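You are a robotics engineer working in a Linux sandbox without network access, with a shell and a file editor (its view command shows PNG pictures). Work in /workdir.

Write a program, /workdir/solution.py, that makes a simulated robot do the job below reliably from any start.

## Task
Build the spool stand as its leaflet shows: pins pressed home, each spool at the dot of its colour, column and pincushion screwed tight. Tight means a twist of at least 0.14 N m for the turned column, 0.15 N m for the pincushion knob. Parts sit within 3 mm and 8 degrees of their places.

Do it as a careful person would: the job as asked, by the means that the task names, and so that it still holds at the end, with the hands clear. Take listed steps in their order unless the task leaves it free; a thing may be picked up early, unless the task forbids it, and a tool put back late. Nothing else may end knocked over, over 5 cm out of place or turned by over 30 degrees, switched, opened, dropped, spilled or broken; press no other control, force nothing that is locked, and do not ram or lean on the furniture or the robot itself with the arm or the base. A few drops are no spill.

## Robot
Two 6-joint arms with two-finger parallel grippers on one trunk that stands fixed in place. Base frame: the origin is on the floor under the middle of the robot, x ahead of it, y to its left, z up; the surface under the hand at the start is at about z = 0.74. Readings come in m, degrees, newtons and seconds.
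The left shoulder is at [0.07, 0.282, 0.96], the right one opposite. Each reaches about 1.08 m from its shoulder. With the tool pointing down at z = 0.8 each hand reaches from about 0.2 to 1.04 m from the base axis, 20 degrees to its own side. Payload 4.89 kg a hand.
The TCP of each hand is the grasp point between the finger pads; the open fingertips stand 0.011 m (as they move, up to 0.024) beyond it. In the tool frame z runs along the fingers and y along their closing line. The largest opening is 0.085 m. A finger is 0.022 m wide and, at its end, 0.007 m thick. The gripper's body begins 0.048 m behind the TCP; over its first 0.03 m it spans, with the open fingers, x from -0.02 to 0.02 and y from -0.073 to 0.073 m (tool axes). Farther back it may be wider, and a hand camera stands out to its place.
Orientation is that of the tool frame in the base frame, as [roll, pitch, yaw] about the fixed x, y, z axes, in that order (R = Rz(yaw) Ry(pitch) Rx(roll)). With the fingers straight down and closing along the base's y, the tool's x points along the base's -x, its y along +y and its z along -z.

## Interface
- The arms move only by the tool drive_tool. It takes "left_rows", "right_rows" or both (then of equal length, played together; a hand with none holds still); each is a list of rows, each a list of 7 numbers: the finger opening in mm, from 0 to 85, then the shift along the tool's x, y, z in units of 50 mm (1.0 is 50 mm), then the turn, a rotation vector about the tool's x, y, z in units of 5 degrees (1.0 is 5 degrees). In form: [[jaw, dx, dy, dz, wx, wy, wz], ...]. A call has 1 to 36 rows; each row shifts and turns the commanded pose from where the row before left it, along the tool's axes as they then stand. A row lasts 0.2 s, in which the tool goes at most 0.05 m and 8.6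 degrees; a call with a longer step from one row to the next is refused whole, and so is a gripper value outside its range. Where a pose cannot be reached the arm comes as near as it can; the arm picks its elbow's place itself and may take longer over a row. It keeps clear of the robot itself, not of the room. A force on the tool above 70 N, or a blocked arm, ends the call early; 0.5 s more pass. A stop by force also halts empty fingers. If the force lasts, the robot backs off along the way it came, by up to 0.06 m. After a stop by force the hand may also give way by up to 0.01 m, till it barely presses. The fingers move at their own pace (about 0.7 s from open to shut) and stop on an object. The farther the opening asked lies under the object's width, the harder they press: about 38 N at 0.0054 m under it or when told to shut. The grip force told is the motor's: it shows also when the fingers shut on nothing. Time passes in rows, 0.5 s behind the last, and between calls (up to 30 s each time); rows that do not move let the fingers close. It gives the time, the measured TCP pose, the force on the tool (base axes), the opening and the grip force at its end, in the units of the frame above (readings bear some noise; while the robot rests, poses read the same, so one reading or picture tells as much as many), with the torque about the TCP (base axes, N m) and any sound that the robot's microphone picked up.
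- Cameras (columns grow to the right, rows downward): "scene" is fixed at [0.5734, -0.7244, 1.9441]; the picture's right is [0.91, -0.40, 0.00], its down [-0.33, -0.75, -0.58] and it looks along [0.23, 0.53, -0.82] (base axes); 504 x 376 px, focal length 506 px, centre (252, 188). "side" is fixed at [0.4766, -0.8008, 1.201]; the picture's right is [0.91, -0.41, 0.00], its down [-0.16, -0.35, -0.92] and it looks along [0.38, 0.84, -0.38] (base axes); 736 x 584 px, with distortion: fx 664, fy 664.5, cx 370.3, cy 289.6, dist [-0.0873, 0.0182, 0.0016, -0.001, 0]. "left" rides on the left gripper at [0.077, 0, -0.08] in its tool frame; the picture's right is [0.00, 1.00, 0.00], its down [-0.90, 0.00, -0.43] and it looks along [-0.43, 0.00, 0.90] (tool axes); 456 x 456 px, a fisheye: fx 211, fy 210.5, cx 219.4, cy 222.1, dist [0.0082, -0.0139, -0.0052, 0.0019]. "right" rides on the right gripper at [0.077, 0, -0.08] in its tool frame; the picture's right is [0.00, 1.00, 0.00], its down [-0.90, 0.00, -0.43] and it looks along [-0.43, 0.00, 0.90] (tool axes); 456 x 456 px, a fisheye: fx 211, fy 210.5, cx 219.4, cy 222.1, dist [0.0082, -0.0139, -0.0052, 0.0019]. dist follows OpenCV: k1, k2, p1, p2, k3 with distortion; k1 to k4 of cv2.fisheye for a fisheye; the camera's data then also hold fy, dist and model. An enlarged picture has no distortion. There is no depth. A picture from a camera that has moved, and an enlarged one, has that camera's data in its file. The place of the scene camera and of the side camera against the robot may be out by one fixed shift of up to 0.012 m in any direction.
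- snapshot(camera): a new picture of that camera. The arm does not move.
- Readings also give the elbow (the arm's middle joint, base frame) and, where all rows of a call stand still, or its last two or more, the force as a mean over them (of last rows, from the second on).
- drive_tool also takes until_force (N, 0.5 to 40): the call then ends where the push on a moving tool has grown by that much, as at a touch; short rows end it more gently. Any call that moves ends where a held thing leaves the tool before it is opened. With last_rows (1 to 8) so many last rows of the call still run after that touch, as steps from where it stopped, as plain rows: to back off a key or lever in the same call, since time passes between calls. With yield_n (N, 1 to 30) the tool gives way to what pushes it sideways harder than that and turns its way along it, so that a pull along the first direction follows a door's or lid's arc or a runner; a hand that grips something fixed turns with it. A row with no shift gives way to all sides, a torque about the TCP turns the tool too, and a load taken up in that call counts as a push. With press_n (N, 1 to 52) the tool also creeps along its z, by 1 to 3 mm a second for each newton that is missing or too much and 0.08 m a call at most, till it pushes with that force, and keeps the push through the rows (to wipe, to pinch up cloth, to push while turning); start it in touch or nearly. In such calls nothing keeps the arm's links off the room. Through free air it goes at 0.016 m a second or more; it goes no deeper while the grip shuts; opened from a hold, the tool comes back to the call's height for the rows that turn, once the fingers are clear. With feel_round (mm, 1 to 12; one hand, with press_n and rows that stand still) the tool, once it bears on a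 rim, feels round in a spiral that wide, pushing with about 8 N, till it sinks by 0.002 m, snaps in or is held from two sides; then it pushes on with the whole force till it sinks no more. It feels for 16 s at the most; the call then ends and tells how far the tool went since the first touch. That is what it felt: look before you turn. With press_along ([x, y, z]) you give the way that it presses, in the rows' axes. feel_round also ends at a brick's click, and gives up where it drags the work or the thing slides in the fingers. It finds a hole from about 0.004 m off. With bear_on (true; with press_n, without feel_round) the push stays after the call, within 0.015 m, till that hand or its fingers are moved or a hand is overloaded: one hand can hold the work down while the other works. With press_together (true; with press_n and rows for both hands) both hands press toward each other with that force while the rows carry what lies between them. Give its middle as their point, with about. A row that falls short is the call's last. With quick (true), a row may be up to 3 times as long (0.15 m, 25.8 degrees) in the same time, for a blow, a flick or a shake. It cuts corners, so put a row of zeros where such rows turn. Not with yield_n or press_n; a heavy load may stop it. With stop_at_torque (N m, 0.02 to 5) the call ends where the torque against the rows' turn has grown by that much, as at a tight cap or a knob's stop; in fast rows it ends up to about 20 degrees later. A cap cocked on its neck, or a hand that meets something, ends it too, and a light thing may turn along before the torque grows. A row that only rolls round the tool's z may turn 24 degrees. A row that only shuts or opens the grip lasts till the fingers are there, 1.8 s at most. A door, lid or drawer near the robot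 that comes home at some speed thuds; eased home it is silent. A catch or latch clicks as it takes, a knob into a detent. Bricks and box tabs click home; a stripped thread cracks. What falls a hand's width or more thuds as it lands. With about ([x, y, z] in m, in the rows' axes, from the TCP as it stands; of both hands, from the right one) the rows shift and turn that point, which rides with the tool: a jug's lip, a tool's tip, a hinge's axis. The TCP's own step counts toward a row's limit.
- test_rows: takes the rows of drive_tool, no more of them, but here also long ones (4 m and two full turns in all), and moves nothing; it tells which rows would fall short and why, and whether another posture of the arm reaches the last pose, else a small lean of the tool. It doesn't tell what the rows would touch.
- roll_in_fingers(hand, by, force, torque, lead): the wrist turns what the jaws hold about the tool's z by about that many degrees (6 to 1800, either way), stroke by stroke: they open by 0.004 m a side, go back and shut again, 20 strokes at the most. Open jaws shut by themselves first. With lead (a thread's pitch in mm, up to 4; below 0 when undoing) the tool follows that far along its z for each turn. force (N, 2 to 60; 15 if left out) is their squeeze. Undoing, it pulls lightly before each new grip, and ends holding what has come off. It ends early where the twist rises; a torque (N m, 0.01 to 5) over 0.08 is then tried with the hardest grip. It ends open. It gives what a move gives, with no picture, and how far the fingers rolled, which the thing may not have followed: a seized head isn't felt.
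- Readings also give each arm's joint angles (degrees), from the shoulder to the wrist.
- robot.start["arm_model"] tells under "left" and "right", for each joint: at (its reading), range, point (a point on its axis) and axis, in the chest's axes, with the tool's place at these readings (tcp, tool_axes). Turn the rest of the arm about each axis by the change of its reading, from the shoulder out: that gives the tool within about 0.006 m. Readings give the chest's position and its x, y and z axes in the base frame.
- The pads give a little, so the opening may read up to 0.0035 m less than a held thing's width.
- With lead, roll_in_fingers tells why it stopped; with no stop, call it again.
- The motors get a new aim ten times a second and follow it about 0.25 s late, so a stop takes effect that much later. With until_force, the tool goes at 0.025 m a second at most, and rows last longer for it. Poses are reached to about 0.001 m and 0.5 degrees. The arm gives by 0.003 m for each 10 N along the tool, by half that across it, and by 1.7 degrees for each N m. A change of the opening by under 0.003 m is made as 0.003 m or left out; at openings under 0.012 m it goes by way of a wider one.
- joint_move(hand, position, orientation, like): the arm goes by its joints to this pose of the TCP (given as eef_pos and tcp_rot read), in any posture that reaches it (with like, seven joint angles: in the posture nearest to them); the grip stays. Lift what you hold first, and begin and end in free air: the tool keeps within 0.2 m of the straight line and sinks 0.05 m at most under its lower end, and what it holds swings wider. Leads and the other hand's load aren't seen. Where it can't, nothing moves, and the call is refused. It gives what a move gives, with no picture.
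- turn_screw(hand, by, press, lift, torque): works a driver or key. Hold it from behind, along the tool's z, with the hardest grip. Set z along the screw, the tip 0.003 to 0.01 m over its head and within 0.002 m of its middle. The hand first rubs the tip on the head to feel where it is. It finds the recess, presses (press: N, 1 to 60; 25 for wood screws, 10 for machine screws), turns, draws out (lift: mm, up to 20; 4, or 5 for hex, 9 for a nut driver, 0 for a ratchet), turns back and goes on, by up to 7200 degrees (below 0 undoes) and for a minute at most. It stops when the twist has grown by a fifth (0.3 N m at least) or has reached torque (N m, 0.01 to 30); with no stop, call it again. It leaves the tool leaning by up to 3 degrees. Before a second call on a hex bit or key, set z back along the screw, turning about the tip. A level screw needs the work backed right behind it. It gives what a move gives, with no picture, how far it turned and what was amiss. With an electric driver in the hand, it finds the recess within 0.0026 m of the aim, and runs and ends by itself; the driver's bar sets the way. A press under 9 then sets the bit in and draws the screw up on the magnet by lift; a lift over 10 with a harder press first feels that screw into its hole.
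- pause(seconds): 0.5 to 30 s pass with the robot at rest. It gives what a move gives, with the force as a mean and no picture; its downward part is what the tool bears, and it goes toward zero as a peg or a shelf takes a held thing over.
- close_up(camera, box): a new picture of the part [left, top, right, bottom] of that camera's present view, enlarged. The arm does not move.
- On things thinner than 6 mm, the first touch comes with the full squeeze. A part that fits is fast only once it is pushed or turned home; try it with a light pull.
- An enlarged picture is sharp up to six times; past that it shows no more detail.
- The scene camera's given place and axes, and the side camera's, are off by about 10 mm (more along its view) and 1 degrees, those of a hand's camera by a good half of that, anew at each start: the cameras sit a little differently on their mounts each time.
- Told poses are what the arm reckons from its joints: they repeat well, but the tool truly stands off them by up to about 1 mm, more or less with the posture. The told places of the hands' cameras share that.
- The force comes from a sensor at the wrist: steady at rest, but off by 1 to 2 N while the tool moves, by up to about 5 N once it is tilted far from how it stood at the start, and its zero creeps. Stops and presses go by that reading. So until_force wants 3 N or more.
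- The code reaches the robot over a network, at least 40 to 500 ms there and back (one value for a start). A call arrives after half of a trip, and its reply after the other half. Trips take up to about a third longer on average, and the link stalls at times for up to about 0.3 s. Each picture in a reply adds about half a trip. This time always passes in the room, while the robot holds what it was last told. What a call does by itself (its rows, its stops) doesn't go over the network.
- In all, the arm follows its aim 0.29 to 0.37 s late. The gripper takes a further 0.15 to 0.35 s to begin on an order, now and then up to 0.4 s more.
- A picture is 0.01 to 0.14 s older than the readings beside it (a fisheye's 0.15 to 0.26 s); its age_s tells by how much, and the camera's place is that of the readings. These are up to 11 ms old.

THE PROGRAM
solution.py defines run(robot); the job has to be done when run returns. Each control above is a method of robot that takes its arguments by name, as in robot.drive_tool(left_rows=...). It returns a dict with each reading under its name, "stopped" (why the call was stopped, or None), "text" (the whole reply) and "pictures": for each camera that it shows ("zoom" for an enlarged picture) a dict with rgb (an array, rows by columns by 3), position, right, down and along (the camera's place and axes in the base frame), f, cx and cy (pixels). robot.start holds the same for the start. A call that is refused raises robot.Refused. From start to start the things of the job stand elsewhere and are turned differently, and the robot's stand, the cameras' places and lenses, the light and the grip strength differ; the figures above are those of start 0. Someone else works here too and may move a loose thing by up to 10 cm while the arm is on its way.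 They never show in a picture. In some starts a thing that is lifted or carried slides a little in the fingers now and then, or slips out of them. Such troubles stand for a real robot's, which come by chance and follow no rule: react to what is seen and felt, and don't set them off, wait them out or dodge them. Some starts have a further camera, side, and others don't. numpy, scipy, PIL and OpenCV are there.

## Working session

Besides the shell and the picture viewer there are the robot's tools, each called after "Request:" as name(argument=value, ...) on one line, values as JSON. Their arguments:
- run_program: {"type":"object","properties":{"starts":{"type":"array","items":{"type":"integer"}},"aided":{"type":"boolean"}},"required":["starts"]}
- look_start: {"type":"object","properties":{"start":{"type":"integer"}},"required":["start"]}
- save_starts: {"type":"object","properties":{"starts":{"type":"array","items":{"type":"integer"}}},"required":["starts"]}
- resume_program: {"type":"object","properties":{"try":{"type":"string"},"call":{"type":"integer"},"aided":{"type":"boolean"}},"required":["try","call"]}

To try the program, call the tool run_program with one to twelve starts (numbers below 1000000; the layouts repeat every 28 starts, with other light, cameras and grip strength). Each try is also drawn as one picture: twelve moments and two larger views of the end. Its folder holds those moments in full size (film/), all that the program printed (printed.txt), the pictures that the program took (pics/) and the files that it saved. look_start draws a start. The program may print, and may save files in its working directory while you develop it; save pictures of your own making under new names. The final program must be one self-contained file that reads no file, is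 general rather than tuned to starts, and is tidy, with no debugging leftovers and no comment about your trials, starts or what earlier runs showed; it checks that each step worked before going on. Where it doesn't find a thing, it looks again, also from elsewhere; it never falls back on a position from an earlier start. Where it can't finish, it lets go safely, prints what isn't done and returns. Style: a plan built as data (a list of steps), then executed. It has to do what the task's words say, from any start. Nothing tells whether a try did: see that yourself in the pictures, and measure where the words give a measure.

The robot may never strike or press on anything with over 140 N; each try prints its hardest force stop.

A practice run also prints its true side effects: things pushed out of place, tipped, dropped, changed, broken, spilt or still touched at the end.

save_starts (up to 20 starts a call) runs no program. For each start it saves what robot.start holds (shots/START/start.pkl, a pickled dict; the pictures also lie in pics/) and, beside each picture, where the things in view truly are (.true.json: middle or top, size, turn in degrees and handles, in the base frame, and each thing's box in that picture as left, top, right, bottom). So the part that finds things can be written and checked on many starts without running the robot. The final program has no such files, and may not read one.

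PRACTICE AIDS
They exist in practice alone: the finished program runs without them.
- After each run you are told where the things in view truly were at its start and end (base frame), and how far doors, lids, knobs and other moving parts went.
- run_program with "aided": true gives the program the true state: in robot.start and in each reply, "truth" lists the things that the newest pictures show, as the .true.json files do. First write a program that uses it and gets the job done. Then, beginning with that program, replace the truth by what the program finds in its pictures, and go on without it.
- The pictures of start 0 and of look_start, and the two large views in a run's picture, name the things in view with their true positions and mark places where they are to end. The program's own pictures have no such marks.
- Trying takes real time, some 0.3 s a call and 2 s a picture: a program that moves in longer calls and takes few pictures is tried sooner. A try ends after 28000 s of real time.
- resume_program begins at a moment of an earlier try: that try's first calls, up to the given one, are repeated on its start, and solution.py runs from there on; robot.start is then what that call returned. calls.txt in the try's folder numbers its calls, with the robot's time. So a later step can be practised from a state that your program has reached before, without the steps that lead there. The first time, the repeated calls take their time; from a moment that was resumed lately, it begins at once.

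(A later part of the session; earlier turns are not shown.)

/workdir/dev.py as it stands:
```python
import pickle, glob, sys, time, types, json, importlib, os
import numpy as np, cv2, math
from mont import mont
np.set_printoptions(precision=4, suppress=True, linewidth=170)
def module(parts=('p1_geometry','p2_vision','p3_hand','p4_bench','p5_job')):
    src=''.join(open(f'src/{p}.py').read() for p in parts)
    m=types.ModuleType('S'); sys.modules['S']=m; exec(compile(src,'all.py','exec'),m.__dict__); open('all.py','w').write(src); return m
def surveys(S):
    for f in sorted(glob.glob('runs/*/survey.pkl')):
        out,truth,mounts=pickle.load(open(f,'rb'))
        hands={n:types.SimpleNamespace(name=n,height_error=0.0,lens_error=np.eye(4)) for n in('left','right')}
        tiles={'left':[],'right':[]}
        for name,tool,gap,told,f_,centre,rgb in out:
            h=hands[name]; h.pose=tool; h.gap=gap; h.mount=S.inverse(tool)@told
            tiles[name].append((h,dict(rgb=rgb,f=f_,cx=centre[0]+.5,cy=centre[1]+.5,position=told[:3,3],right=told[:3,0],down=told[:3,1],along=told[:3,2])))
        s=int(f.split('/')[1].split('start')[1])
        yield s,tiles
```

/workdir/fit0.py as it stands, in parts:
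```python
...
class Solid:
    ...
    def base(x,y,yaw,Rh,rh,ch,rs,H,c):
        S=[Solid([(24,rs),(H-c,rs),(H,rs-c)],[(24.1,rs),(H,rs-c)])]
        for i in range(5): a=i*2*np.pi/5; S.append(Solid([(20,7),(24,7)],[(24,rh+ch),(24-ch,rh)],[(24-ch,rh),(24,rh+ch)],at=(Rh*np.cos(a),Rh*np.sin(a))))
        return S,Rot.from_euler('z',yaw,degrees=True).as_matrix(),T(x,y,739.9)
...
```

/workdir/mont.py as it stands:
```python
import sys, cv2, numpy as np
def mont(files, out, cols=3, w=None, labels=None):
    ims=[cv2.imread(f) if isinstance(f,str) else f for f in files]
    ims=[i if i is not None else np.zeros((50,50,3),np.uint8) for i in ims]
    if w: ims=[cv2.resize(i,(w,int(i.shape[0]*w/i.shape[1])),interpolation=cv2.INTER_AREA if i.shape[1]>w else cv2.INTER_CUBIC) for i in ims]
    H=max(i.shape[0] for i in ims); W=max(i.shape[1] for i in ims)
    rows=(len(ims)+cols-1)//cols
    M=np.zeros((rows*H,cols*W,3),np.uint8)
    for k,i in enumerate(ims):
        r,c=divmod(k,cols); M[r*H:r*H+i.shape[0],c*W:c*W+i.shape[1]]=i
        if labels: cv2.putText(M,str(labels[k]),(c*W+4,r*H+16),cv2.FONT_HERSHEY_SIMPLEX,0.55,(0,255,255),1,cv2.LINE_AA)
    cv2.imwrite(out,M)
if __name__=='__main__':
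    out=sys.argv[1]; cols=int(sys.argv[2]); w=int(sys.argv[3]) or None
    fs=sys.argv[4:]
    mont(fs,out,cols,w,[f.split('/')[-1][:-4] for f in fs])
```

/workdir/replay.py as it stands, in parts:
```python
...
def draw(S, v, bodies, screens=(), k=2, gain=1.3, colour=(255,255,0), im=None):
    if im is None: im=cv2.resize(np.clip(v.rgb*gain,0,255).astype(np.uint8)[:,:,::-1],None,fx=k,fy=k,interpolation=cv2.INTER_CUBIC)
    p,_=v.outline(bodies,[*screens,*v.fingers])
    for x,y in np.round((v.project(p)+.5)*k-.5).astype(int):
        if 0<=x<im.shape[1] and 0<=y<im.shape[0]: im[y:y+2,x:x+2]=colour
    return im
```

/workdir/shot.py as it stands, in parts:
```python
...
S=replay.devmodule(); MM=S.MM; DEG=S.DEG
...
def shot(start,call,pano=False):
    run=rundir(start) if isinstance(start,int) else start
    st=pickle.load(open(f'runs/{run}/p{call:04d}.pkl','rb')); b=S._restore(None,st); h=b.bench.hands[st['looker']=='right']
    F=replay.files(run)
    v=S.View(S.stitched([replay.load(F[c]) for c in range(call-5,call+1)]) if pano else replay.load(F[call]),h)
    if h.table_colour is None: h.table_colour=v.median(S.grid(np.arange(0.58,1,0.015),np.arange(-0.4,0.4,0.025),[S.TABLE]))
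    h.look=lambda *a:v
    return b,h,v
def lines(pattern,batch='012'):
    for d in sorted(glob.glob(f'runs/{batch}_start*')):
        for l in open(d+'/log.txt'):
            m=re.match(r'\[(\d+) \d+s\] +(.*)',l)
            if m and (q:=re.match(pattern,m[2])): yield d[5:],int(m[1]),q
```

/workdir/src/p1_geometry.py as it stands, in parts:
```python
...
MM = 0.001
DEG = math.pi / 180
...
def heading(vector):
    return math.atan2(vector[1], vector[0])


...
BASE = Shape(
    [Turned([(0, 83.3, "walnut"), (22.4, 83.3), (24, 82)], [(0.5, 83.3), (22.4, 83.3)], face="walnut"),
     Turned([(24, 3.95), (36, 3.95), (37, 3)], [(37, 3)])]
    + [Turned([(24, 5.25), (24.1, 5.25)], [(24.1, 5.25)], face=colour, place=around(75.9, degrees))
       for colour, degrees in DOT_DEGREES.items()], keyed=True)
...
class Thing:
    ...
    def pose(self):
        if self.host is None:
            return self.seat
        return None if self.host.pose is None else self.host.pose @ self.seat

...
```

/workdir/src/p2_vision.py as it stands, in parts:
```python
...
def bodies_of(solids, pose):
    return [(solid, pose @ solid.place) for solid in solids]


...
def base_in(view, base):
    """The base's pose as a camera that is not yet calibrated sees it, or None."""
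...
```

```bash
cd /workdir; cat src/devlog.py; cat shot.py; cat replay.py; cat t_hov.py; cat t_pano.py
```

```text
# ---------------------------------------------------------------- development logging (not in the final program)
import time as _time, traceback as _tb, pickle as _pickle
np.set_printoptions(precision=1, suppress=True, linewidth=250)
_log = open("log.txt", "w", buffering=1)
_state = dict(call=0, t=0.0, truth=[], pic=0, builder=None)
def L(*a): print(f"[{_state['call']} {_state['t']:.0f}s]", *a, file=_log)
class _Robot:
    def __init__(s, r): s.r, s.start, s.Refused = r, r.start, r.Refused
    def __getattr__(s, name):
        def call(**k):
            _state['call'] += 1
            r = getattr(s.r, name)(**k)
            _state['t'] = r.get('t', _state['t'])
            if r.get('truth'): _state['truth'] = r['truth']
            if name == 'drive_tool':
                h = 'left' if 'left_rows' in k else 'right'; rows = k[h + '_rows']
                o = {a: (round(b, 2) if isinstance(b, float) else b) for a, b in k.items() if not a.endswith('rows') and a != 'press_along'}
                extra = {a: b for a, b in r.items() if a not in s.start and a not in ('truth',) and 'allow' not in a and 'mean force' not in a}
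                if o or r['stopped'] or extra or len(rows) <= 6:
                    L(f"    {h[0]} n{len(rows)}", o or '', np.array(r[h + '_eef_pos']) * 1000, 'roll', r[h + '_joint angles'][6], 'F', np.array(r.get(h + '_mean force', r[h + '_ft_force'])), 'Tz', r[h + '_ft_torque'][2], 'gap', round(r[h + '_finger_gap'] * 1000, 1), 'gf', r[h + '_grip_force'], (r['stopped'] or '')[:130], extra or '')
            return r
        return call
def _overlay(view, thing, pose, name, others=()):
    k = 2 if view.size.max() < 700 else 1
    im = cv2.resize(view.rgb.astype(np.uint8)[:, :, ::-1], None, fx=k, fy=k, interpolation=cv2.INTER_CUBIC)
    p, _ = view.outline(bodies_of(thing.shape.solids, pose), [*view.fingers, *bulk_of(others)])
    for q in view.project(p):
        x, y = np.round((q + .5) * k - .5).astype(int)
        if 0 <= y < im.shape[0] and 0 <= x < im.shape[1]: im[y:y + k, x:x + k] = (255, 255, 0)
    cv2.imwrite(f"v{_state['call']:04d}_{name}_{thing.name.replace(' ', '')}.jpg", im, [cv2.IMWRITE_JPEG_QUALITY, 88])
def _truth(thing, pose=None):
    pose = thing.pose if pose is None else pose
    key = dict(knob='pincushion', pin='spool pin', bobbin='full bobbin').get(thing.name.split()[0], thing.name.split()[0] + (' quilt' if 'spool' in thing.name else ''))
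    c = [((np.array(t['centre']) - carry(pose, [0, 0, thing.shape.height / 2])) * 1000, t) for t in _state['truth'] if key in t['name']]
    if not c: return ''
    d, t = min(c, key=lambda e: np.linalg.norm(e[0]))
    return f"truth-est {d}" + (f" yaw {t['yaw']} est {heading(pose[:, 0]) / DEG:.1f}" if thing.shape.keyed else '') + (f" tilt {t['tilt']}" if t['tilt'] else '')
def _wrap(owner, name, before=None, after=None):
    f = getattr(owner, name); static = isinstance(vars(owner)[name], staticmethod)
    def g(*a, **k):
        memo = before(*a, **k) if before else None
        r = f(*a, **k)
        if after: after(r, memo, *a, **k)
        return r
    setattr(owner, name, staticmethod(g) if static else g)
_refine = refine
def refine(*a, **k):
    r = _refine(*a, **k); _state['share'] = r[1]
    return r
def _moved(thing, old):
    ref = thing.host.pose if isinstance(thing.host, Hand) else np.eye(4)
    d = ref[:3, :3].T @ (thing.middle - carry(old, thing.shape.middle)) * 1000
    w = ref[:3, :3].T @ old[:3, :3] @ rotation_between(old, thing.pose) / DEG
    return f"moved {d} turned {w} at {thing.middle * 1000}"
def _after_fit(r, old, bench, view, thing, *a, **k):
    held = isinstance(thing.host, Hand)
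    L(f"  fit {thing.name}{' in hand' * held} share {_state['share']:.2f}", _moved(thing, _state['held'] if held else old), _truth(thing))
    _overlay(view, thing, thing.pose, 'fit', bench.others(thing))
_wrap(Bench, 'fit', lambda b, v, t, *a, **k: t.pose, _after_fit)
_wrap(Builder, 'sight_load', lambda b, h: _state.update(held=h.load.pose))
_settle = settle
def settle(view, covered, thing, pose, reach, others):
    score, new = _settle(view, covered, thing, pose, reach, others)
    if view.size.max() < 700:
        L(f"  settle {thing.name} score {score:.2f} moved {(new - pose)[:3, 3] * 1000} at {carry(new, thing.shape.middle) * 1000}", _truth(thing, new))
        _overlay(view, thing, new, 'set')
    return score, new
_wrap(Bench, 'recognise', None, lambda r, m, b, views, t, anew: L(f"  recognise {t.name} {r[0]:.2f}", '' if r[1] is None else f"{carry(r[1], t.shape.middle) * 1000} tipped {tipped(r[1])} {_truth(t, r[1])}"))
_wrap(Hand, 'panorama', None, lambda v, m, h: cv2.imwrite(f"v{_state['call']:04d}_pano.jpg", v.rgb.astype(np.uint8)[::-1, ::-1, ::-1]))
_wrap(Bench, 'calibrate', None, lambda r, m, b, h: L('calibrated', h.name, h.lens_error[:3, 3] * 1000, rotation_between(np.eye(4), h.lens_error) / DEG * 10, round(h.height_error * 1000, 2), b.things['base'].pose[:3, 3] * 1000))
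_HAND = ('height_error', 'lens_error', 'table_colour', 'force_zero', 'torque_zero', 'aim', 'pose', 'opening', 'gap', 'roll', 'mount', 'parked', 'force', 'torque', 'heard', 'arrivals')
def _dump(b, fresh, prefix='s', ahead=0):
    st = dict(step=_state.get('step', 0), fresh=fresh, things={n: (t.host and t.host.name, t.seat, t.fast, t.upset) for n, t in b.bench.things.items()},
              hands={h.name: dict({k: getattr(h, k) for k in _HAND}, load=h.load and h.load.name, grasp=h.grasp and dict(vars(h.grasp)),
                                  fisheye=dict(f=h.fisheye['f'], cx=h.fisheye['cx'], cy=h.fisheye['cy'], rgb=range(456))) for h in b.bench.hands})
    _pickle.dump(dict(st, looker=_state.get('looker')), open(f"{prefix}{_state['call'] + ahead:04d}.pkl", 'wb'))
_wrap(Hand, 'look', lambda h, *a: (_state.update(looker=h.name), _dump(_state['builder'], True, 'p', 1)))
_wrap(Hand, 'panorama', lambda h: (_state.update(looker=h.name), _dump(_state['builder'], True, 'p', 6)))
def _restore(robot, st):
    b = Builder.__new__(Builder); bench = b.bench = Bench.__new__(Bench); bench.hands = []
    bench.things = {name: Thing(name, shape) for name, shape in THINGS.items()}
    bench.detours = itertools.cycle(25 * MM * circle(7)[[4, 1, 5, 2, 6, 3, 0]])
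    for name, side in (('left', 1), ('right', -1)):
        h = Hand.__new__(Hand); vars(h).update(st['hands'][name], robot=robot, name=name, side=side)
        h.load, h.grasp = h.load and bench.things[h.load], h.grasp and Grasp(**h.grasp); bench.hands.append(h)
    hosts = dict(bench.things, left=bench.hands[0], right=bench.hands[1])
    for n, (host, seat, fast, *upset) in st['things'].items():
        t = bench.things[n]; t.host, t.seat, t.fast, t.upset = host and hosts[host], seat, fast, any(upset)
    b.calibrated = set(bench.hands); bench.sides = [-0.44, 0.44] + [t.pose[1, 3] for t in bench.others()]
    return b
_wrap(Builder, 'attempt', lambda b, step, fresh: _state.update(builder=b, step=[s is step for s in PLAN].index(True)))
_wrap(Builder, 'perform', lambda b, s: (L('STEP', s.part), _dump(b, True)))
_wrap(Builder, 'prepare', lambda b: (L('PREPARE'), _dump(b, False)))
_wrap(Builder, 'take', lambda b, m: L(' take', m.thing.name, m.hand.name, 'slant', m.grasp.slant, 'for', m.step.joint, b.bench.seat_of(m.step)[:3, 3] * 1000))
_wrap(Builder, 'release', lambda b, h, pose, host: L(' release', h.load.name, 'at', pose[:3, 3] * 1000))
_wrap(Builder, 'caught', None, lambda r, m, h: L('   caught', r, h.force))
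def _left(r, m, b, mv):
    if _state.get('left') != _state['call']: L('      left', round(r * 1000, 1))
    _state['left'] = _state['call']
_wrap(Builder, 'left_to_go', None, _left)
_init = Trouble.__init__
def _trouble(s, *a): L('TROUBLE', *a); _init(s, *a)
Trouble.__init__ = _trouble
_DROPS = {}
_drive = Hand.drive
def _drive_dropping(hand, poses, *a, **k):
    poses = list(poses)
    if hand.load and hand.load.name in _DROPS and len(poses) > 6 and not a and not k:
        n = int(len(poses) * _DROPS.pop(hand.load.name)); L('INJECTED DROP', hand.load.name)
        _drive(hand, poses[:n], rest=0); hand.opening = hand.gap + 15 * MM; _drive(hand, poses[n:n + 1], rest=3); hand.opening = 0.0
        return _drive(hand, [], rest=1)
    return _drive(hand, poses, *a, **k)
Hand.drive = _drive_dropping
_run, _RESUME, _INJECT = run, None, 0
def run(robot):
    t = _time.time()
    if _INJECT:
        rng = np.random.default_rng(int(abs(robot.start['left_eef_pos'][1]) * 1e4))
        pool = [s.part for s in PLAN[1:]]
        for name in rng.choice(pool, _INJECT, replace=False): _DROPS[str(name)] = rng.uniform(0.15, 0.9)
        L('will drop', _DROPS)
    try:
        if _RESUME:
            st = _pickle.loads(__import__('base64').b64decode(_RESUME[1])); _state['call'] = _RESUME[0]
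            b = _restore(_Robot(robot), st)
            for k, step in list(enumerate(PLAN))[st['step']:_RESUME[2]]:
                if not b.attempt(step, fresh=st['fresh'] or k > st['step']): print('Not done', step.part); break
            b.withdraw()
        else: _run(_Robot(robot))
    except Exception: L(_tb.format_exc()); print(_tb.format_exc()[-700:])
    L('END real', round(_time.time() - t), 'cpu', round(_time.process_time()))
"""Exact replay of a picture with the state that the program had when it took it."""
from dev import *; import replay, re, functools
S=replay.devmodule(); MM=S.MM; DEG=S.DEG
def rundir(start): return sorted(glob.glob(f'runs/*_start{start}'))[-1][5:]
def shot(start,call,pano=False):
    run=rundir(start) if isinstance(start,int) else start
    st=pickle.load(open(f'runs/{run}/p{call:04d}.pkl','rb')); b=S._restore(None,st); h=b.bench.hands[st['looker']=='right']
    F=replay.files(run)
    v=S.View(S.stitched([replay.load(F[c]) for c in range(call-5,call+1)]) if pano else replay.load(F[call]),h)
    if h.table_colour is None: h.table_colour=v.median(S.grid(np.arange(0.58,1,0.015),np.arange(-0.4,0.4,0.025),[S.TABLE]))
    h.look=lambda *a:v
    return b,h,v
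def lines(pattern,batch='012'):
    for d in sorted(glob.glob(f'runs/{batch}_start*')):
        for l in open(d+'/log.txt'):
            m=re.match(r'\[(\d+) \d+s\] +(.*)',l)
            if m and (q:=re.match(pattern,m[2])): yield d[5:],int(m[1]),q
"""Offline access to a run's pictures."""
import re, json, glob, types, numpy as np, cv2, math, functools
def calib(S, run):
    out={}
    for line in open(f'runs/{run}/log.txt'):
        m=re.search(r'calibrated (\w+) \[(.*?)\] \[(.*?)\] (\S+)',line)
        if m:
            t=np.array(m[2].split(),float)/1000; w=np.array(m[3].split(),float)/10*S.DEG
            out[m[1]]=(S.shift(*t)@S.turn(*w), float(m[4])/1000)
    return out
@functools.cache
def files(run):
    calls=[int(l.split()[0]) for l in open(f'runs/{run}/calls.txt') if 'close_up' in l]
    fs=sorted(glob.glob(f'runs/{run}/pics/*zoom.json'),key=lambda f:int(f.split('/')[-1].split('_')[0]))
    return dict(zip(calls,fs))
def load(f):
    d=json.load(open(f)); d['rgb']=cv2.imread(f[:-5]+'.png')[:,:,::-1].copy(); return d
TILT=math.atan2(0.4316,0.9021)
def nominal(S):
    return S.frame(np.column_stack([[0,1,0],[-math.cos(TILT),0,-math.sin(TILT)],[-math.sin(TILT),0,math.cos(TILT)]]),[0.077,0,-0.0797])
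def view(S, run, call, name, gap=0.085, cal=None):
    d=load(files(run)[call])
    lens,h=(cal or calib(S,run))[name]
    hand=types.SimpleNamespace(name=name,height_error=h,lens_error=lens,gap=gap,pose=S.raised(S.camera_pose(d)@S.inverse(nominal(S)),h),table_colour=np.array([170.,160,135]),mount=nominal(S))
    return S.View(d,hand)

def pano(S, run, last, name, cal=None, gap=0.085):
    """The panorama whose last tile is this call."""
    tiles=[load(files(run)[c]) for c in range(last-5,last+1)]
    v0=view(S,run,last,name,gap,cal); v=S.View(S.stitched(tiles),v0.hand)
    v.hand.table_colour=v.median(S.grid(np.arange(0.58,1,0.015),np.arange(-0.4,0.4,0.025),[0.74]))
    return v
def devmodule():
    import os, sys
    src=''.join(open(f'/workdir/src/{p}.py').read() for p in ('p1_geometry','p2_vision','p3_hand','p4_bench','p5_job'))
    m=types.ModuleType('S'); sys.modules['S']=m; exec(compile(src,'all.py','exec'),m.__dict__); open('/workdir/all.py','w').write(src)
    d=open('/workdir/src/devlog.py').read(); exec(d[d.index('def _restore'):d.index("_wrap(Builder, 'attempt'")],m.__dict__)
    return m
def state(S, run, call):
    import pickle
    return S._restore(None, pickle.load(open(f'runs/{run}/s{call:04d}.pkl','rb')))
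def draw(S, v, bodies, screens=(), k=2, gain=1.3, colour=(255,255,0), im=None):
    if im is None: im=cv2.resize(np.clip(v.rgb*gain,0,255).astype(np.uint8)[:,:,::-1],None,fx=k,fy=k,interpolation=cv2.INTER_CUBIC)
    p,_=v.outline(bodies,[*screens,*v.fingers])
    for x,y in np.round((v.project(p)+.5)*k-.5).astype(int):
        if 0<=x<im.shape[1] and 0<=y<im.shape[0]: im[y:y+2,x:x+2]=colour
    return im
from shot import *
import collections
seen=set(); out=collections.defaultdict(list)
for run,call,q in lines(r'settle (.*?) score (\S+) .* at \[(.*?)\] truth-est \[(.*?)\]',*sys.argv[1:]):
    if (run,call) in seen or call<58 or q[1]=='base' and call<62: continue
    seen.add((run,call)); truth=(np.array(q[3].split(),float)+np.array(q[4].split(),float))*MM
    b,h,v=shot(run,call); t=b.bench.things[q[1]]
    sc,p=S.settle(v,v.covered([]),t,t.pose,.014,b.bench.others(t)); err=(truth-S.carry(p,[0,0,t.shape.height/2]))/MM
    extra=''
    if 'spool' in t.name:
        wrong=max(S.settle(v,v.covered([]),o,p,.003,[])[0] for o in b.bench.things.values() if 'spool' in o.name and o is not t); out['wrong colour'].append(wrong)
    if t.name=='column' and S.tipped(p)>45: extra=[round(float(S.tip_shows(v,t.shape,r)),2) for r in t.shape.readings(p)]
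    if np.abs(err).max()>2 or sc<.48 or extra: print(run,call,t.name,round(sc,2),'old',q[2],err.round(1),extra,flush=True)
    if np.abs(err).max()<5: out[t.name.split()[0]].append(sc)
for k,x in out.items(): print(k,len(x),np.percentile(x,[0,50,100]).round(2))
from shot import *
for d in sorted(glob.glob('runs/012_*'))[int(sys.argv[1])::2]:
    run=d[5:]; calls=[int(f.split('/v')[1][:4]) for f in sorted(glob.glob(d+'/v*_pano.jpg'))]
    cal=max(c for r,c,q in lines('calibrated') if r==run); pair=[c for c in calls if c>cal][:2]
    truth={}
    for r,c,q in lines(r'recognise (.*?) [\d.]+ \[(.*?)\] tipped \d+ truth-est \[(.*?)\]'):
        if r==run and c>=pair[1] and q[1] not in truth: truth[q[1]]=(np.array(q[2].split(),float)+np.array(q[3].split(),float))*MM
    b0,h0,v0=shot(run,pair[0],True); b,h,v=shot(run,pair[1],True); bench=b.bench; msg=[]; t0=time.time()
    for t in bench.things.values():
        if t.host is None:
            sc,p=bench.recognise([v0,v],t,True)
            if sc>S.LIKELY: t.put(p)
            e=min([np.linalg.norm((x-S.carry(p,[0,0,t.shape.height/2]))[:2])/MM for n,x in truth.items() if n.split()[0]==t.name.split()[0]] or [0]) if p is not None else 0
            msg.append(f"{t.name[:3]} {sc:.2f}"+(f'!{e:.0f}' if e>7 else ''))
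    print(run[-3:],f'{time.time()-t0:.0f}s',' '.join(msg),flush=True)
```

```bash
cd /workdir; export OMP_NUM_THREADS=1; (time python t_hov.py 013 > tmp/hov013.txt 2>&1) 2>tmp/t1 & (time python t_pano.py 0 > tmp/pano0.txt 2>&1) 2> tmp/t2; wait; cat tmp/hov013.txt tmp/pano0.txt tmp/t1 tmp/t2
```

```text
013_start400 77 column 0.56 old 0.56 [-1.5  0.2  0.3] [0.92, 0.3]
013_start400 136 column 0.52 old 0.52 [ 2.6 -0.4 -0.2] [0.83, 0.3]
013_start400 602 thimble 0.06 old 0.06 [109.  265.2  -2.1] 
013_start400 622 thimble 0.34 old 0.34 [-1.6  4.1 -1. ] 
013_start400 641 thimble 0.22 old 0.27 [380.6 709.2  -1.1] 
013_start401 62 base 0.71 old 0.76 [  9.2 -10.2 -10. ] 
013_start401 64 base 0.75 old 0.47 [ 9.9 12.6 -9.6] 
013_start401 66 base 0.4 old 0.45 [-8.6  2.1 -7.9] 
013_start401 68 base 0.72 old 0.32 [-10.8  10.9  -9.8] 
013_start401 70 base 0.34 old 0.71 [-9.3 -1.9 -8. ] 
013_start401 88 base 0.34 old 0.61 [-1.8 -8.6 -7.4] 
013_start401 90 base 0.74 old 0.78 [  8.9 -10.1 -10.3] 
013_start401 92 base 0.74 old 0.49 [10.1 12.5 -9.6] 
013_start401 94 base 0.42 old 0.50 [-8.  2. -8.] 
013_start401 96 base 0.74 old 0.34 [-10.9  10.9 -10. ] 
013_start401 98 base 0.42 old 0.73 [-7.3 -5.7 -8.4] 
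013_start401 116 base 0.72 old 0.72 [ 0.2  0.5 -7. ] 
013_start401 124 base 0.71 old 0.71 [ 0.2  0.6 -7.1] 
013_start401 127 column 0.54 old 0.54 [-1.2 -1.9  0.4] [0.84, 0.3]
013_start402 77 column 0.63 old 0.63 [0.7 0.1 1.3] [0.79, 0.01]
013_start402 91 column 0.49 old 0.49 [ 2.4 -2.1  0.1] [0.88, 0.3]
013_start403 106 base 0.79 old 0.79 [ 0.3 -0.5 -7.2] 
013_start403 131 base 0.72 old 0.72 [-0.  -0.  -7.2] 
013_start403 138 base 0.77 old 0.77 [-0.3  0.4 -7.2] 
013_start403 140 column 0.53 old 0.53 [-0.9  0.2  0.4] [0.65, 0.3]
013_start404 93 base 0.73 old 0.73 [-0.8 -1.1 -6.1] 
013_start404 101 base 0.73 old 0.73 [-0.8 -0.8 -6.3] 
013_start404 103 column 0.51 old 0.51 [ 0.7 -1.8  1.2] [0.55, 0.3]
013_start404 313 pin 5 0.52 old 0.52 [-2.2 -0.1  0.1] 
013_start404 486 deck 0.48 old 0.48 [ -1.3  -0.5 -22.9] 
013_start404 526 deck 0.37 old 0.37 [-1.7 -0.5  1.3] 
013_start404 562 deck 0.4 old 0.40 [-24.2  -1.7   1.3] 
013_start404 601 deck 0.37 old 0.37 [-1.9 -0.6  1.3] 
013_start404 636 deck 0.48 old 0.48 [ -1.7  -0.3 -23.6] 
013_start404 676 deck 0.47 old 0.47 [ -1.4  -0.3 -23.5] 
013_start405 106 base 0.73 old 0.73 [ 0.1 -0.  -7. ] 
013_start405 161 base 0.76 old 0.76 [ 0.3 -0.6 -6.9] 
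013_start405 170 base 0.76 old 0.76 [ 0.1  0.3 -6.8] 
013_start405 172 column 0.57 old 0.57 [-0.4 -0.8  0.6] [0.79, 0.3]
013_start406 67 base 0.73 old 0.73 [ 0.8  0.1 -6.9] 
013_start406 70 column 0.58 old 0.58 [ 0.  -1.   0.1] [0.58, 0.3]
013_start406 537 thimble 0.36 old 0.36 [ 0.3  0.6 -0.3] 
013_start407 92 base 0.73 old 0.73 [ 0.   0.3 -6.9] 
013_start407 100 base 0.73 old 0.73 [ 0.7  0.2 -7. ] 
013_start407 103 column 0.61 old 0.61 [0.2 0.3 1. ] [0.3, 0.01]
013_start407 540 bobbin 1 0.46 old 0.46 [-0.   0.1  0.4] 
013_start407 558 bobbin 2 0.41 old 0.41 [-0.4  0.2  0.4] 
013_start408 77 base 0.73 old 0.73 [-0.3  0.5 -6.8] 
013_start408 85 base 0.71 old 0.71 [-0.4  0.4 -6.8] 
013_start408 87 column 0.53 old 0.53 [-0.9  0.1  0.7] [0.5, 0.3]
013_start409 92 base 0.72 old 0.72 [-0.7 -0.5 -6.9] 
013_start409 100 base 0.71 old 0.71 [-0.3 -0.5 -6.6] 
013_start409 103 column 0.6 old 0.60 [-0.7  0.2  0.7] [0.3, 0.03]
013_start409 117 column 0.54 old 0.54 [-1.6 -1.3  0.5] [0.63, 0.3]
013_start410 77 column 0.7 old 0.70 [ 0.3 -0.6  1. ] [0.62, 0.02]
013_start410 91 column 0.54 old 0.54 [4.  1.8 0.1] [0.91, 0.3]
013_start411 92 base 0.71 old 0.71 [-1.4  1.5 -6.6] 
013_start411 99 base 0.7 old 0.70 [-0.6  1.4 -6.5] 
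013_start411 102 column 0.62 old 0.62 [-0.3  0.1  0.8] [0.66, 0.06]
013_start411 126 column 0.48 old 0.48 [0.4 0.5 1.6] [0.82, 0.07]
column 31 [0.48 0.6  0.7 ]
pin 3 [0.52 0.52 0.62]
wrong colour 66 [0.09 0.2  0.35]
red 17 [0.53 0.71 0.75]
yellow 11 [0.65 0.73 0.78]
green 13 [0.55 0.72 0.78]
blue 11 [0.68 0.75 0.78]
pink 14 [0.55 0.76 0.81]
deck 14 [0.37 0.67 0.72]
knob 12 [0.59 0.66 0.73]
bobbin 19 [0.41 0.55 0.68]
thimble 12 [0.34 0.56 0.7 ]
300 66s lea 0.81 bas 0.80 rac 0.66 col 0.55 dec 0.70 red 0.75 yel 0.78 gre 0.76 blu 0.79 pin 0.73 kno 0.70 bob 0.65 bob 0.56 thi 0.53
302 63s lea 0.81 bas 0.83 rac 0.72 col 0.83 dec 0.70 red 0.77 yel 0.80 gre 0.77 blu 0.76 pin 0.78 kno 0.72 bob 0.61 bob 0.60 thi 0.58
304 77s lea 0.75 bas 0.83 rac 0.75 col 0.80 dec 0.74 red 0.69 yel 0.72 gre 0.67 blu 0.77 pin 0.69 kno 0.59 bob 0.71 bob 0.63 thi 0.60
306 66s lea 0.76 bas 0.87 rac 0.94 col 0.73 dec 0.66 red 0.77 yel 0.80 gre 0.69 blu 0.77 pin 0.77 kno 0.66 bob 0.58 bob 0.58 thi 0.64
308 64s lea 0.80 bas 0.84 rac 0.73 col 0.69 dec 0.69 red 0.76 yel 0.76 gre 0.67 blu 0.67 pin 0.75 kno 0.76 bob 0.69 bob 0.65 thi 0.57
310 82s lea 0.76 bas 0.85 rac 0.76 col 0.72 dec 0.78 red 0.74 yel 0.79 gre 0.68 blu 0.77 pin 0.71 kno 0.71 bob 0.68 bob 0.65 thi 0.67

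real	1m28.425s
user	1m22.424s
sys	0m0.613s

real	7m4.493s
user	7m32.894s
sys	0m15.070s
```

```bash
cd /workdir; cat mk.py; python mk.py 3 420 406:537 407:540,558 400:622,602 403:607; W=170 ./lg 013_start406 530 575
```

```text
import sys, glob, cv2
from mont import mont
# mk.py cols size run:call[:name] ...
cols,size=int(sys.argv[1]),int(sys.argv[2]); ims=[]
for a in sys.argv[3:]:
    run,calls=a.split(':')[:2]; name=(a.split(':')+[''])[2]
    d=glob.glob(f'runs/*{run}')[-1] if not run.isdigit() else sorted(glob.glob(f'runs/*_start{run}'))[-1]
    for c in calls.split(','):
        for f in sorted(glob.glob(f'{d}/v{int(c):04d}_*{name}*.jpg'))[-1:]:
            im=cv2.imread(f); k=size/max(im.shape[:2]); im=cv2.resize(im,None,fx=k,fy=k,interpolation=cv2.INTER_AREA)
            cv2.putText(im,f'{run} {f.split("/")[-1][1:-4]}',(4,16),0,.5,(255,255,255),1); ims.append(im)
mont(ims,'tmp/m.jpg',cols)
[530 1320s] r n3 [764.2 18.5 947.2] roll 33.8 F [-0.2 -0.5 0.9] Tz 0.03 gap 20.4 
[531 1324s] r n16 {until_force: 4} [764.3 18.1 912.1] roll 33.8 F [-0.5 0. 1.4] Tz 0.03 gap 20.4 STOP15 force
[531 1324s] left -0.0
[531 1324s] release bobbin 2 at [765. 18.3 886.8]
[532 1325s] r n1 [764.3 18.1 912.1] roll 33.8 F [-0.6 -0. 0.4] Tz 0.03 gap 34.8 
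[534 1328s] fit deck share 0.76 moved [ 0.3 -0.3 0.1] turned [ 0. 0. -0.] at [723. 26.2 892. ] truth-est [-0. 0.8 0. ] yaw -161.0 est 109.0
[535 1328s] fit bobbin 2 share 0.93 moved [-0.3 -0.2 -0.4] turned [0.2 0.3 0. ] at [765. 17.9 892.3] truth-est [0. 1.1 0.7]
[535 1328s] STEP thimble
[535 1328s] take thimble right slant -15 for rest [709. 66.9 886.9]
[537 1334s] settle thimble score 0.36 moved [ 1. -3. -0.1] at [ 909.7 -181.6 751.3] truth-est [ 0.3 0.6 -0.3]
[537 1334s] TROUBLE the thimble is not where it was
[537 1334s] PREPARE
[548 1354s] r n1 [ 489.1 -234.3 1179.2] roll 7.9 F [-0.4 -0.7 1.6] Tz 0.07 gap 85.2 
[554 1354s] recognise leaflet 1.00 [1103.5 -320.3 780.4] tipped 0 
[554 1354s] fit base share 0.84 moved [ 0.4 -1. -0. ] turned [ 0. 0. -0.1] at [722.8 27.3 752. ] truth-est [ 0.2 -0.3 -0.5] yaw -163.0 est 106.4
[554 1354s] recognise base 1.00 [722.8 27.3 752. ] tipped 0 truth-est [ 0.2 -0.3 -0.5] yaw -163.0 est 106.4
[554 1354s] recognise rack 1.00 [716.3 283.4 752.5] tipped 0 
[554 1354s] recognise thimble 0.51 [ 909.8 -180.6 751.2] tipped 0 truth-est [ 0.2 -0.4 -0.2]
[554 1354s] STEP thimble
[554 1354s] take thimble right slant -15 for rest [709.5 65.9 886.9]
[556 1381s] settle thimble score 0.49 moved [ 1. -0.6 -0.4] at [ 910.8 -181.2 750.8] truth-est [-0.8 0.2 0.2]
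[557 1383s] r n3 [ 907.4 -181.3 838.3] roll 7.3 F [ 0.1 -0.7 1.3] Tz 0.07 gap 32.0 
[558 1387s] r n17 {until_force: 5} [ 906.9 -181.3 768.1] roll 7.3 F [-0. -0.1 1.2] Tz 0.04 gap 32.0 
[559 1389s] r n1 [ 906.9 -181.2 768.2] roll 7.3 F [-0. 0. 1.2] Tz 0.04 gap 18.8 
[560 1391s] r n5 [ 906.8 -181.2 798.4] roll 7.3 F [-0.1 -0.5 0.5] Tz 0.03 gap 18.8 
[562 1396s] fit thimble in hand share 0.98 moved [0.4 0. 0.2] turned [-0. -0. 0.] at [709.4 66.2 949. ] truth-est [-0.4 0.8 1. ]
[563 1396s] fit deck share 0.69 moved [-0.5 1.1 -0.2] turned [0. 0. 0.1] at [723. 26.3 891.7] truth-est [-0. 0.7 0.3] yaw -161.0 est 109.1
[564 1400s] r n4 [707.7 70.4 951.9] roll 103.5 F [ 0.1 -0.1 0.8] Tz 0.03 gap 18.8 
[565 1401s] r n3 [707.6 70.4 951.9] roll 103.5 F [-0.1 -0.1 1. ] Tz 0.03 gap 18.8 
[566 1405s] r n17 {until_force: 4} [707.4 70.1 915.5] roll 103.5 F [ 0. -0.4 2.1] Tz 0.04 gap 18.8 STOP16 force
[566 1405s] left 0.0
[566 1405s] release thimble at [709. 67. 886.6]
[567 1406s] r n1 [707.4 70.1 915.5] roll 103.5 F [-0. -0.2 1.2] Tz 0.03 gap 32.4 
[569 1409s] fit deck share 0.64 moved [ 0.1 -0.3 0. ] turned [0. 0. 0.2] at [723.1 26. 891.7] truth-est [-0.1 1. 0.3] yaw -161.0 est 109.2
[570 1409s] fit thimble share 0.96 moved [-0.3 0.1 0.5] turned [-0.7 -0.1 -0. ] at [708.6 66.7 898.3] truth-est [ 0.4 0.3 -0.3]
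[571 1416s] END real 3565 cpu 253
```

View /workdir/tmp/m.jpg

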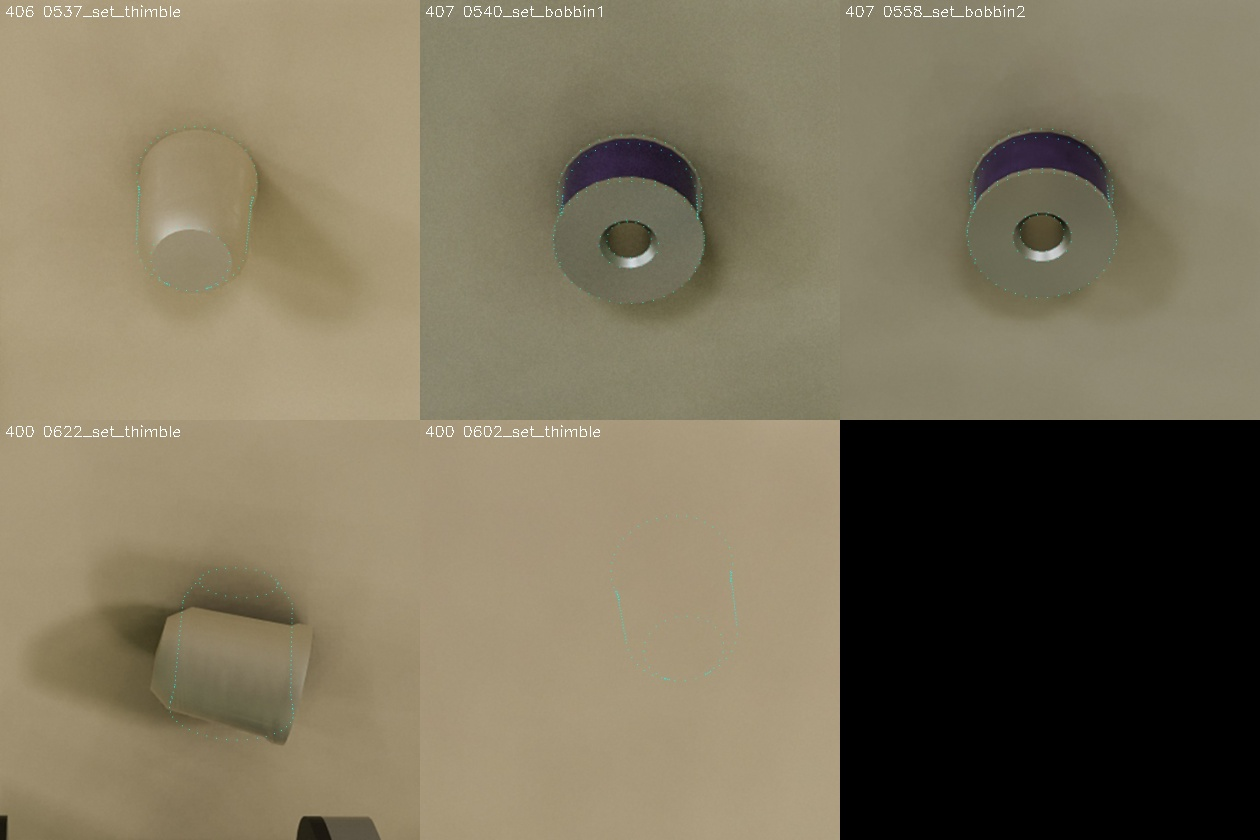

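```bash
cd /workdir; export OMP_NUM_THREADS=1; cat > t_cal.py <<'EOF'
from shot import *
for d in sorted(glob.glob('runs/01[23]_*'))[int(sys.argv[1])::2]:
    run=d[5:]; cal=[c for r,c,q in lines('calibrated',run[:3]) if r==run]
    calls=sorted({c for r,c,q in lines('settle base',run[:3]) if r==run and c<=cal[1]})
    msg=[]; t0=time.time()
    for c in calls[:18]:
        b,h,v=shot(run,c); base=b.bench.things['base']
        got={}
        old=S.refine
        def rf(*a,**k):
            r=old(*a,**k); got['share']=r[1]; return r
        S.refine=rf; olds=S.settle
        def st(*a,**k):
            r=olds(*a,**k); got['score']=r[0]; return r
        S.settle=st
        p=S.base_in(v,base); S.refine=old; S.settle=olds
        msg.append(f"{got['score']:.2f}/{got['share']:.2f}"+('!' if p is None else ''))
    print(run[-3:],f'{(time.time()-t0)/len(msg):.1f}s',' '.join(msg),flush=True)
EOF
python t_cal.py 0 > tmp/c0.txt 2>&1 & python t_cal.py 1 > tmp/c1.txt 2>&1; wait; cat tmp/c0.txt tmp/c1.txt
```

```text
300 2.9s 0.75/0.90 0.72/0.89 0.71/0.88 0.72/0.92 0.70/0.85 0.72/0.90 0.78/0.92 0.75/0.91 0.75/0.82 0.77/0.94 0.71/0.86 0.81/0.95
302 3.3s 0.52/0.81 0.66/0.91 0.81/0.89 0.72/0.89 0.69/0.87 0.73/0.89 0.83/0.94 0.76/0.86 0.79/0.88 0.77/0.94 0.76/0.94 0.71/0.86
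304 3.1s 0.77/0.92 0.50/0.80 0.79/0.89 0.81/0.93 0.80/0.91 0.72/0.89 0.82/0.96 0.77/0.90 0.77/0.92 0.77/0.92 0.79/0.92 0.77/0.84
306 2.8s 0.74/0.92 0.53/0.87 0.79/0.85 0.81/0.94 0.81/0.87 0.80/0.92 0.80/0.93 0.83/0.94 0.79/0.87 0.73/0.88 0.74/0.84 0.82/0.93
308 2.7s 0.77/0.90 0.68/0.86 0.75/0.87 0.79/0.93 0.73/0.89 0.62/0.91 0.76/0.88 0.76/0.86 0.76/0.90 0.79/0.90 0.80/0.94 0.74/0.90
310 2.8s 0.58/0.92 0.75/0.89 0.80/0.92 0.80/0.94 0.77/0.92 0.76/0.88 0.81/0.94 0.78/0.82 0.81/0.90 0.79/0.92 0.77/0.90 0.73/0.89
400 2.5s 0.72/0.96 0.43/0.80! 0.81/0.91 0.80/0.93 0.82/0.92 0.73/0.92 0.65/0.96 0.78/0.87 0.82/0.93 0.78/0.88 0.54/0.91 0.71/0.86
402 2.1s 0.78/0.92 0.46/0.81! 0.75/0.86 0.79/0.89 0.78/0.92 0.75/0.86 0.81/0.93 0.79/0.85 0.79/0.90 0.82/0.86 0.78/0.93 0.76/0.89
404 1.7s 0.76/0.89 0.73/0.88 0.73/0.86 0.78/0.91 0.74/0.84 0.70/0.94 0.76/0.90 0.78/0.85 0.77/0.91 0.76/0.85 0.77/0.92 0.78/0.89
406 1.6s 0.80/0.91 0.49/0.78 0.78/0.91 0.79/0.92 0.79/0.93 0.74/0.91 0.73/0.93 0.77/0.87 0.72/0.89 0.76/0.91 0.71/0.83 0.72/0.94
408 1.4s 0.59/0.81 0.77/0.92 0.74/0.88 0.78/0.88 0.80/0.91 0.73/0.91 0.79/0.97 0.77/0.88 0.79/0.93 0.79/0.94 0.71/0.86 0.78/0.93
410 1.7s 0.79/0.89 0.56/0.82 0.79/0.94 0.79/0.89 0.82/0.90 0.83/0.91 0.65/0.88 0.80/0.87 0.80/0.91 0.81/0.92 0.74/0.87 0.76/0.87
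301 3.2s 0.50/0.81 0.80/0.90 0.78/0.82 0.78/0.87 0.76/0.89 0.73/0.88 0.81/0.94 0.77/0.86 0.80/0.91 0.78/0.89 0.74/0.84 0.78/0.90
303 3.5s 0.76/0.91 0.49/0.80 0.76/0.87 0.77/0.94 0.83/0.89 0.73/0.84 0.77/0.96 0.78/0.88 0.77/0.89 0.80/0.86 0.77/0.93 0.72/0.81
305 3.1s 0.74/0.91 0.58/0.82 0.80/0.92 0.75/0.88 0.76/0.82 0.73/0.85 0.80/0.96 0.75/0.89 0.78/0.91 0.73/0.91 0.73/0.90 0.72/0.84
307 2.8s 0.80/0.94 0.50/0.81 0.84/0.93 0.82/0.93 0.82/0.90 0.77/0.90 0.81/0.94 0.78/0.86 0.80/0.90 0.79/0.90 0.77/0.91 0.70/0.86
309 2.6s 0.73/0.92 0.76/0.92 0.80/0.91 0.79/0.91 0.79/0.94 0.73/0.90 0.76/0.96 0.76/0.88 0.80/0.91 0.79/0.93 0.78/0.92 0.71/0.86
311 2.9s 0.71/0.87 0.81/0.92 0.78/0.85 0.77/0.88 0.81/0.96 0.76/0.83 0.66/0.89 0.78/0.86 0.82/0.82 0.77/0.85 0.77/0.89 0.78/0.96
401 2.4s 0.56/0.81 0.70/0.82 0.79/0.95 0.78/0.86 0.72/0.86 0.74/0.85 0.65/0.92 0.77/0.86 0.75/0.85 0.77/0.88 0.71/0.80 0.70/0.88 0.70/0.90 0.76/0.86 0.75/0.82 0.75/0.87 0.73/0.83 0.70/0.83
403 2.0s 0.69/0.88 0.63/0.78 0.73/0.86 0.82/0.93 0.79/0.91 0.82/0.85 0.84/0.96 0.80/0.87 0.76/0.83 0.72/0.90 0.79/0.86 0.76/0.90
405 1.7s 0.77/0.96 0.52/0.78 0.76/0.94 0.75/0.91 0.78/0.92 0.65/0.93 0.79/0.91 0.76/0.86 0.79/0.91 0.73/0.86 0.75/0.85 0.82/0.92
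407 1.5s 0.46/0.82! 0.73/0.89 0.78/0.96 0.77/0.85 0.70/0.89 0.75/0.87 0.60/0.92 0.78/0.88 0.76/0.86 0.77/0.91 0.71/0.91 0.75/0.88
409 1.7s 0.66/0.93 0.68/0.90 0.77/0.93 0.76/0.93 0.73/0.88 0.71/0.90 0.80/0.95 0.75/0.88 0.77/0.92 0.70/0.91 0.72/0.92 0.72/0.86
411 2.2s 0.69/0.87 0.66/0.85 0.77/0.89 0.75/0.87 0.67/0.84 0.75/0.90 0.82/0.94 0.77/0.91 0.79/0.88 0.71/0.89 0.76/0.85 0.63/0.88
```

```bash
cd /workdir; export OMP_NUM_THREADS=1; cat > t_x.py <<'EOF'
from shot import *
from mont import mont
ims=[]
for run,k in (('013_start400',1),('013_start402',1),('013_start407',0),('012_start301',0)):
    calls=sorted({c for r,c,q in lines('settle base',run[:3]) if r==run})
    b,h,v=shot(run,calls[k]); base=b.bench.things['base']
    S.SURE=0.3
    p=S.base_in(v,base); print(run,S.heading(p[:,0])/DEG,S.heading(base.pose[:,0])/DEG,(p-base.pose)[:3,3]/MM)
    ims.append(cv2.resize(replay.draw(S,v,S.bodies_of(S.BASE.solids,p),k=1),(500,500)))
mont(ims,'tmp/m.jpg',2)
EOF
python t_x.py
```

```text
013_start400 159.00383356104834 158.65915348647889 [  0.2934 -12.4628   7.4968]
013_start402 3.7280171323008964 3.443513369823279 [-6.6501 -6.524  10.1349]
013_start407 143.29311559395234 143.30281398944553 [-17.1532  -5.3175  -5.1564]
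012_start301 -174.2042186067109 -174.11203907764968 [  6.3602 -17.9974   1.9565]
```

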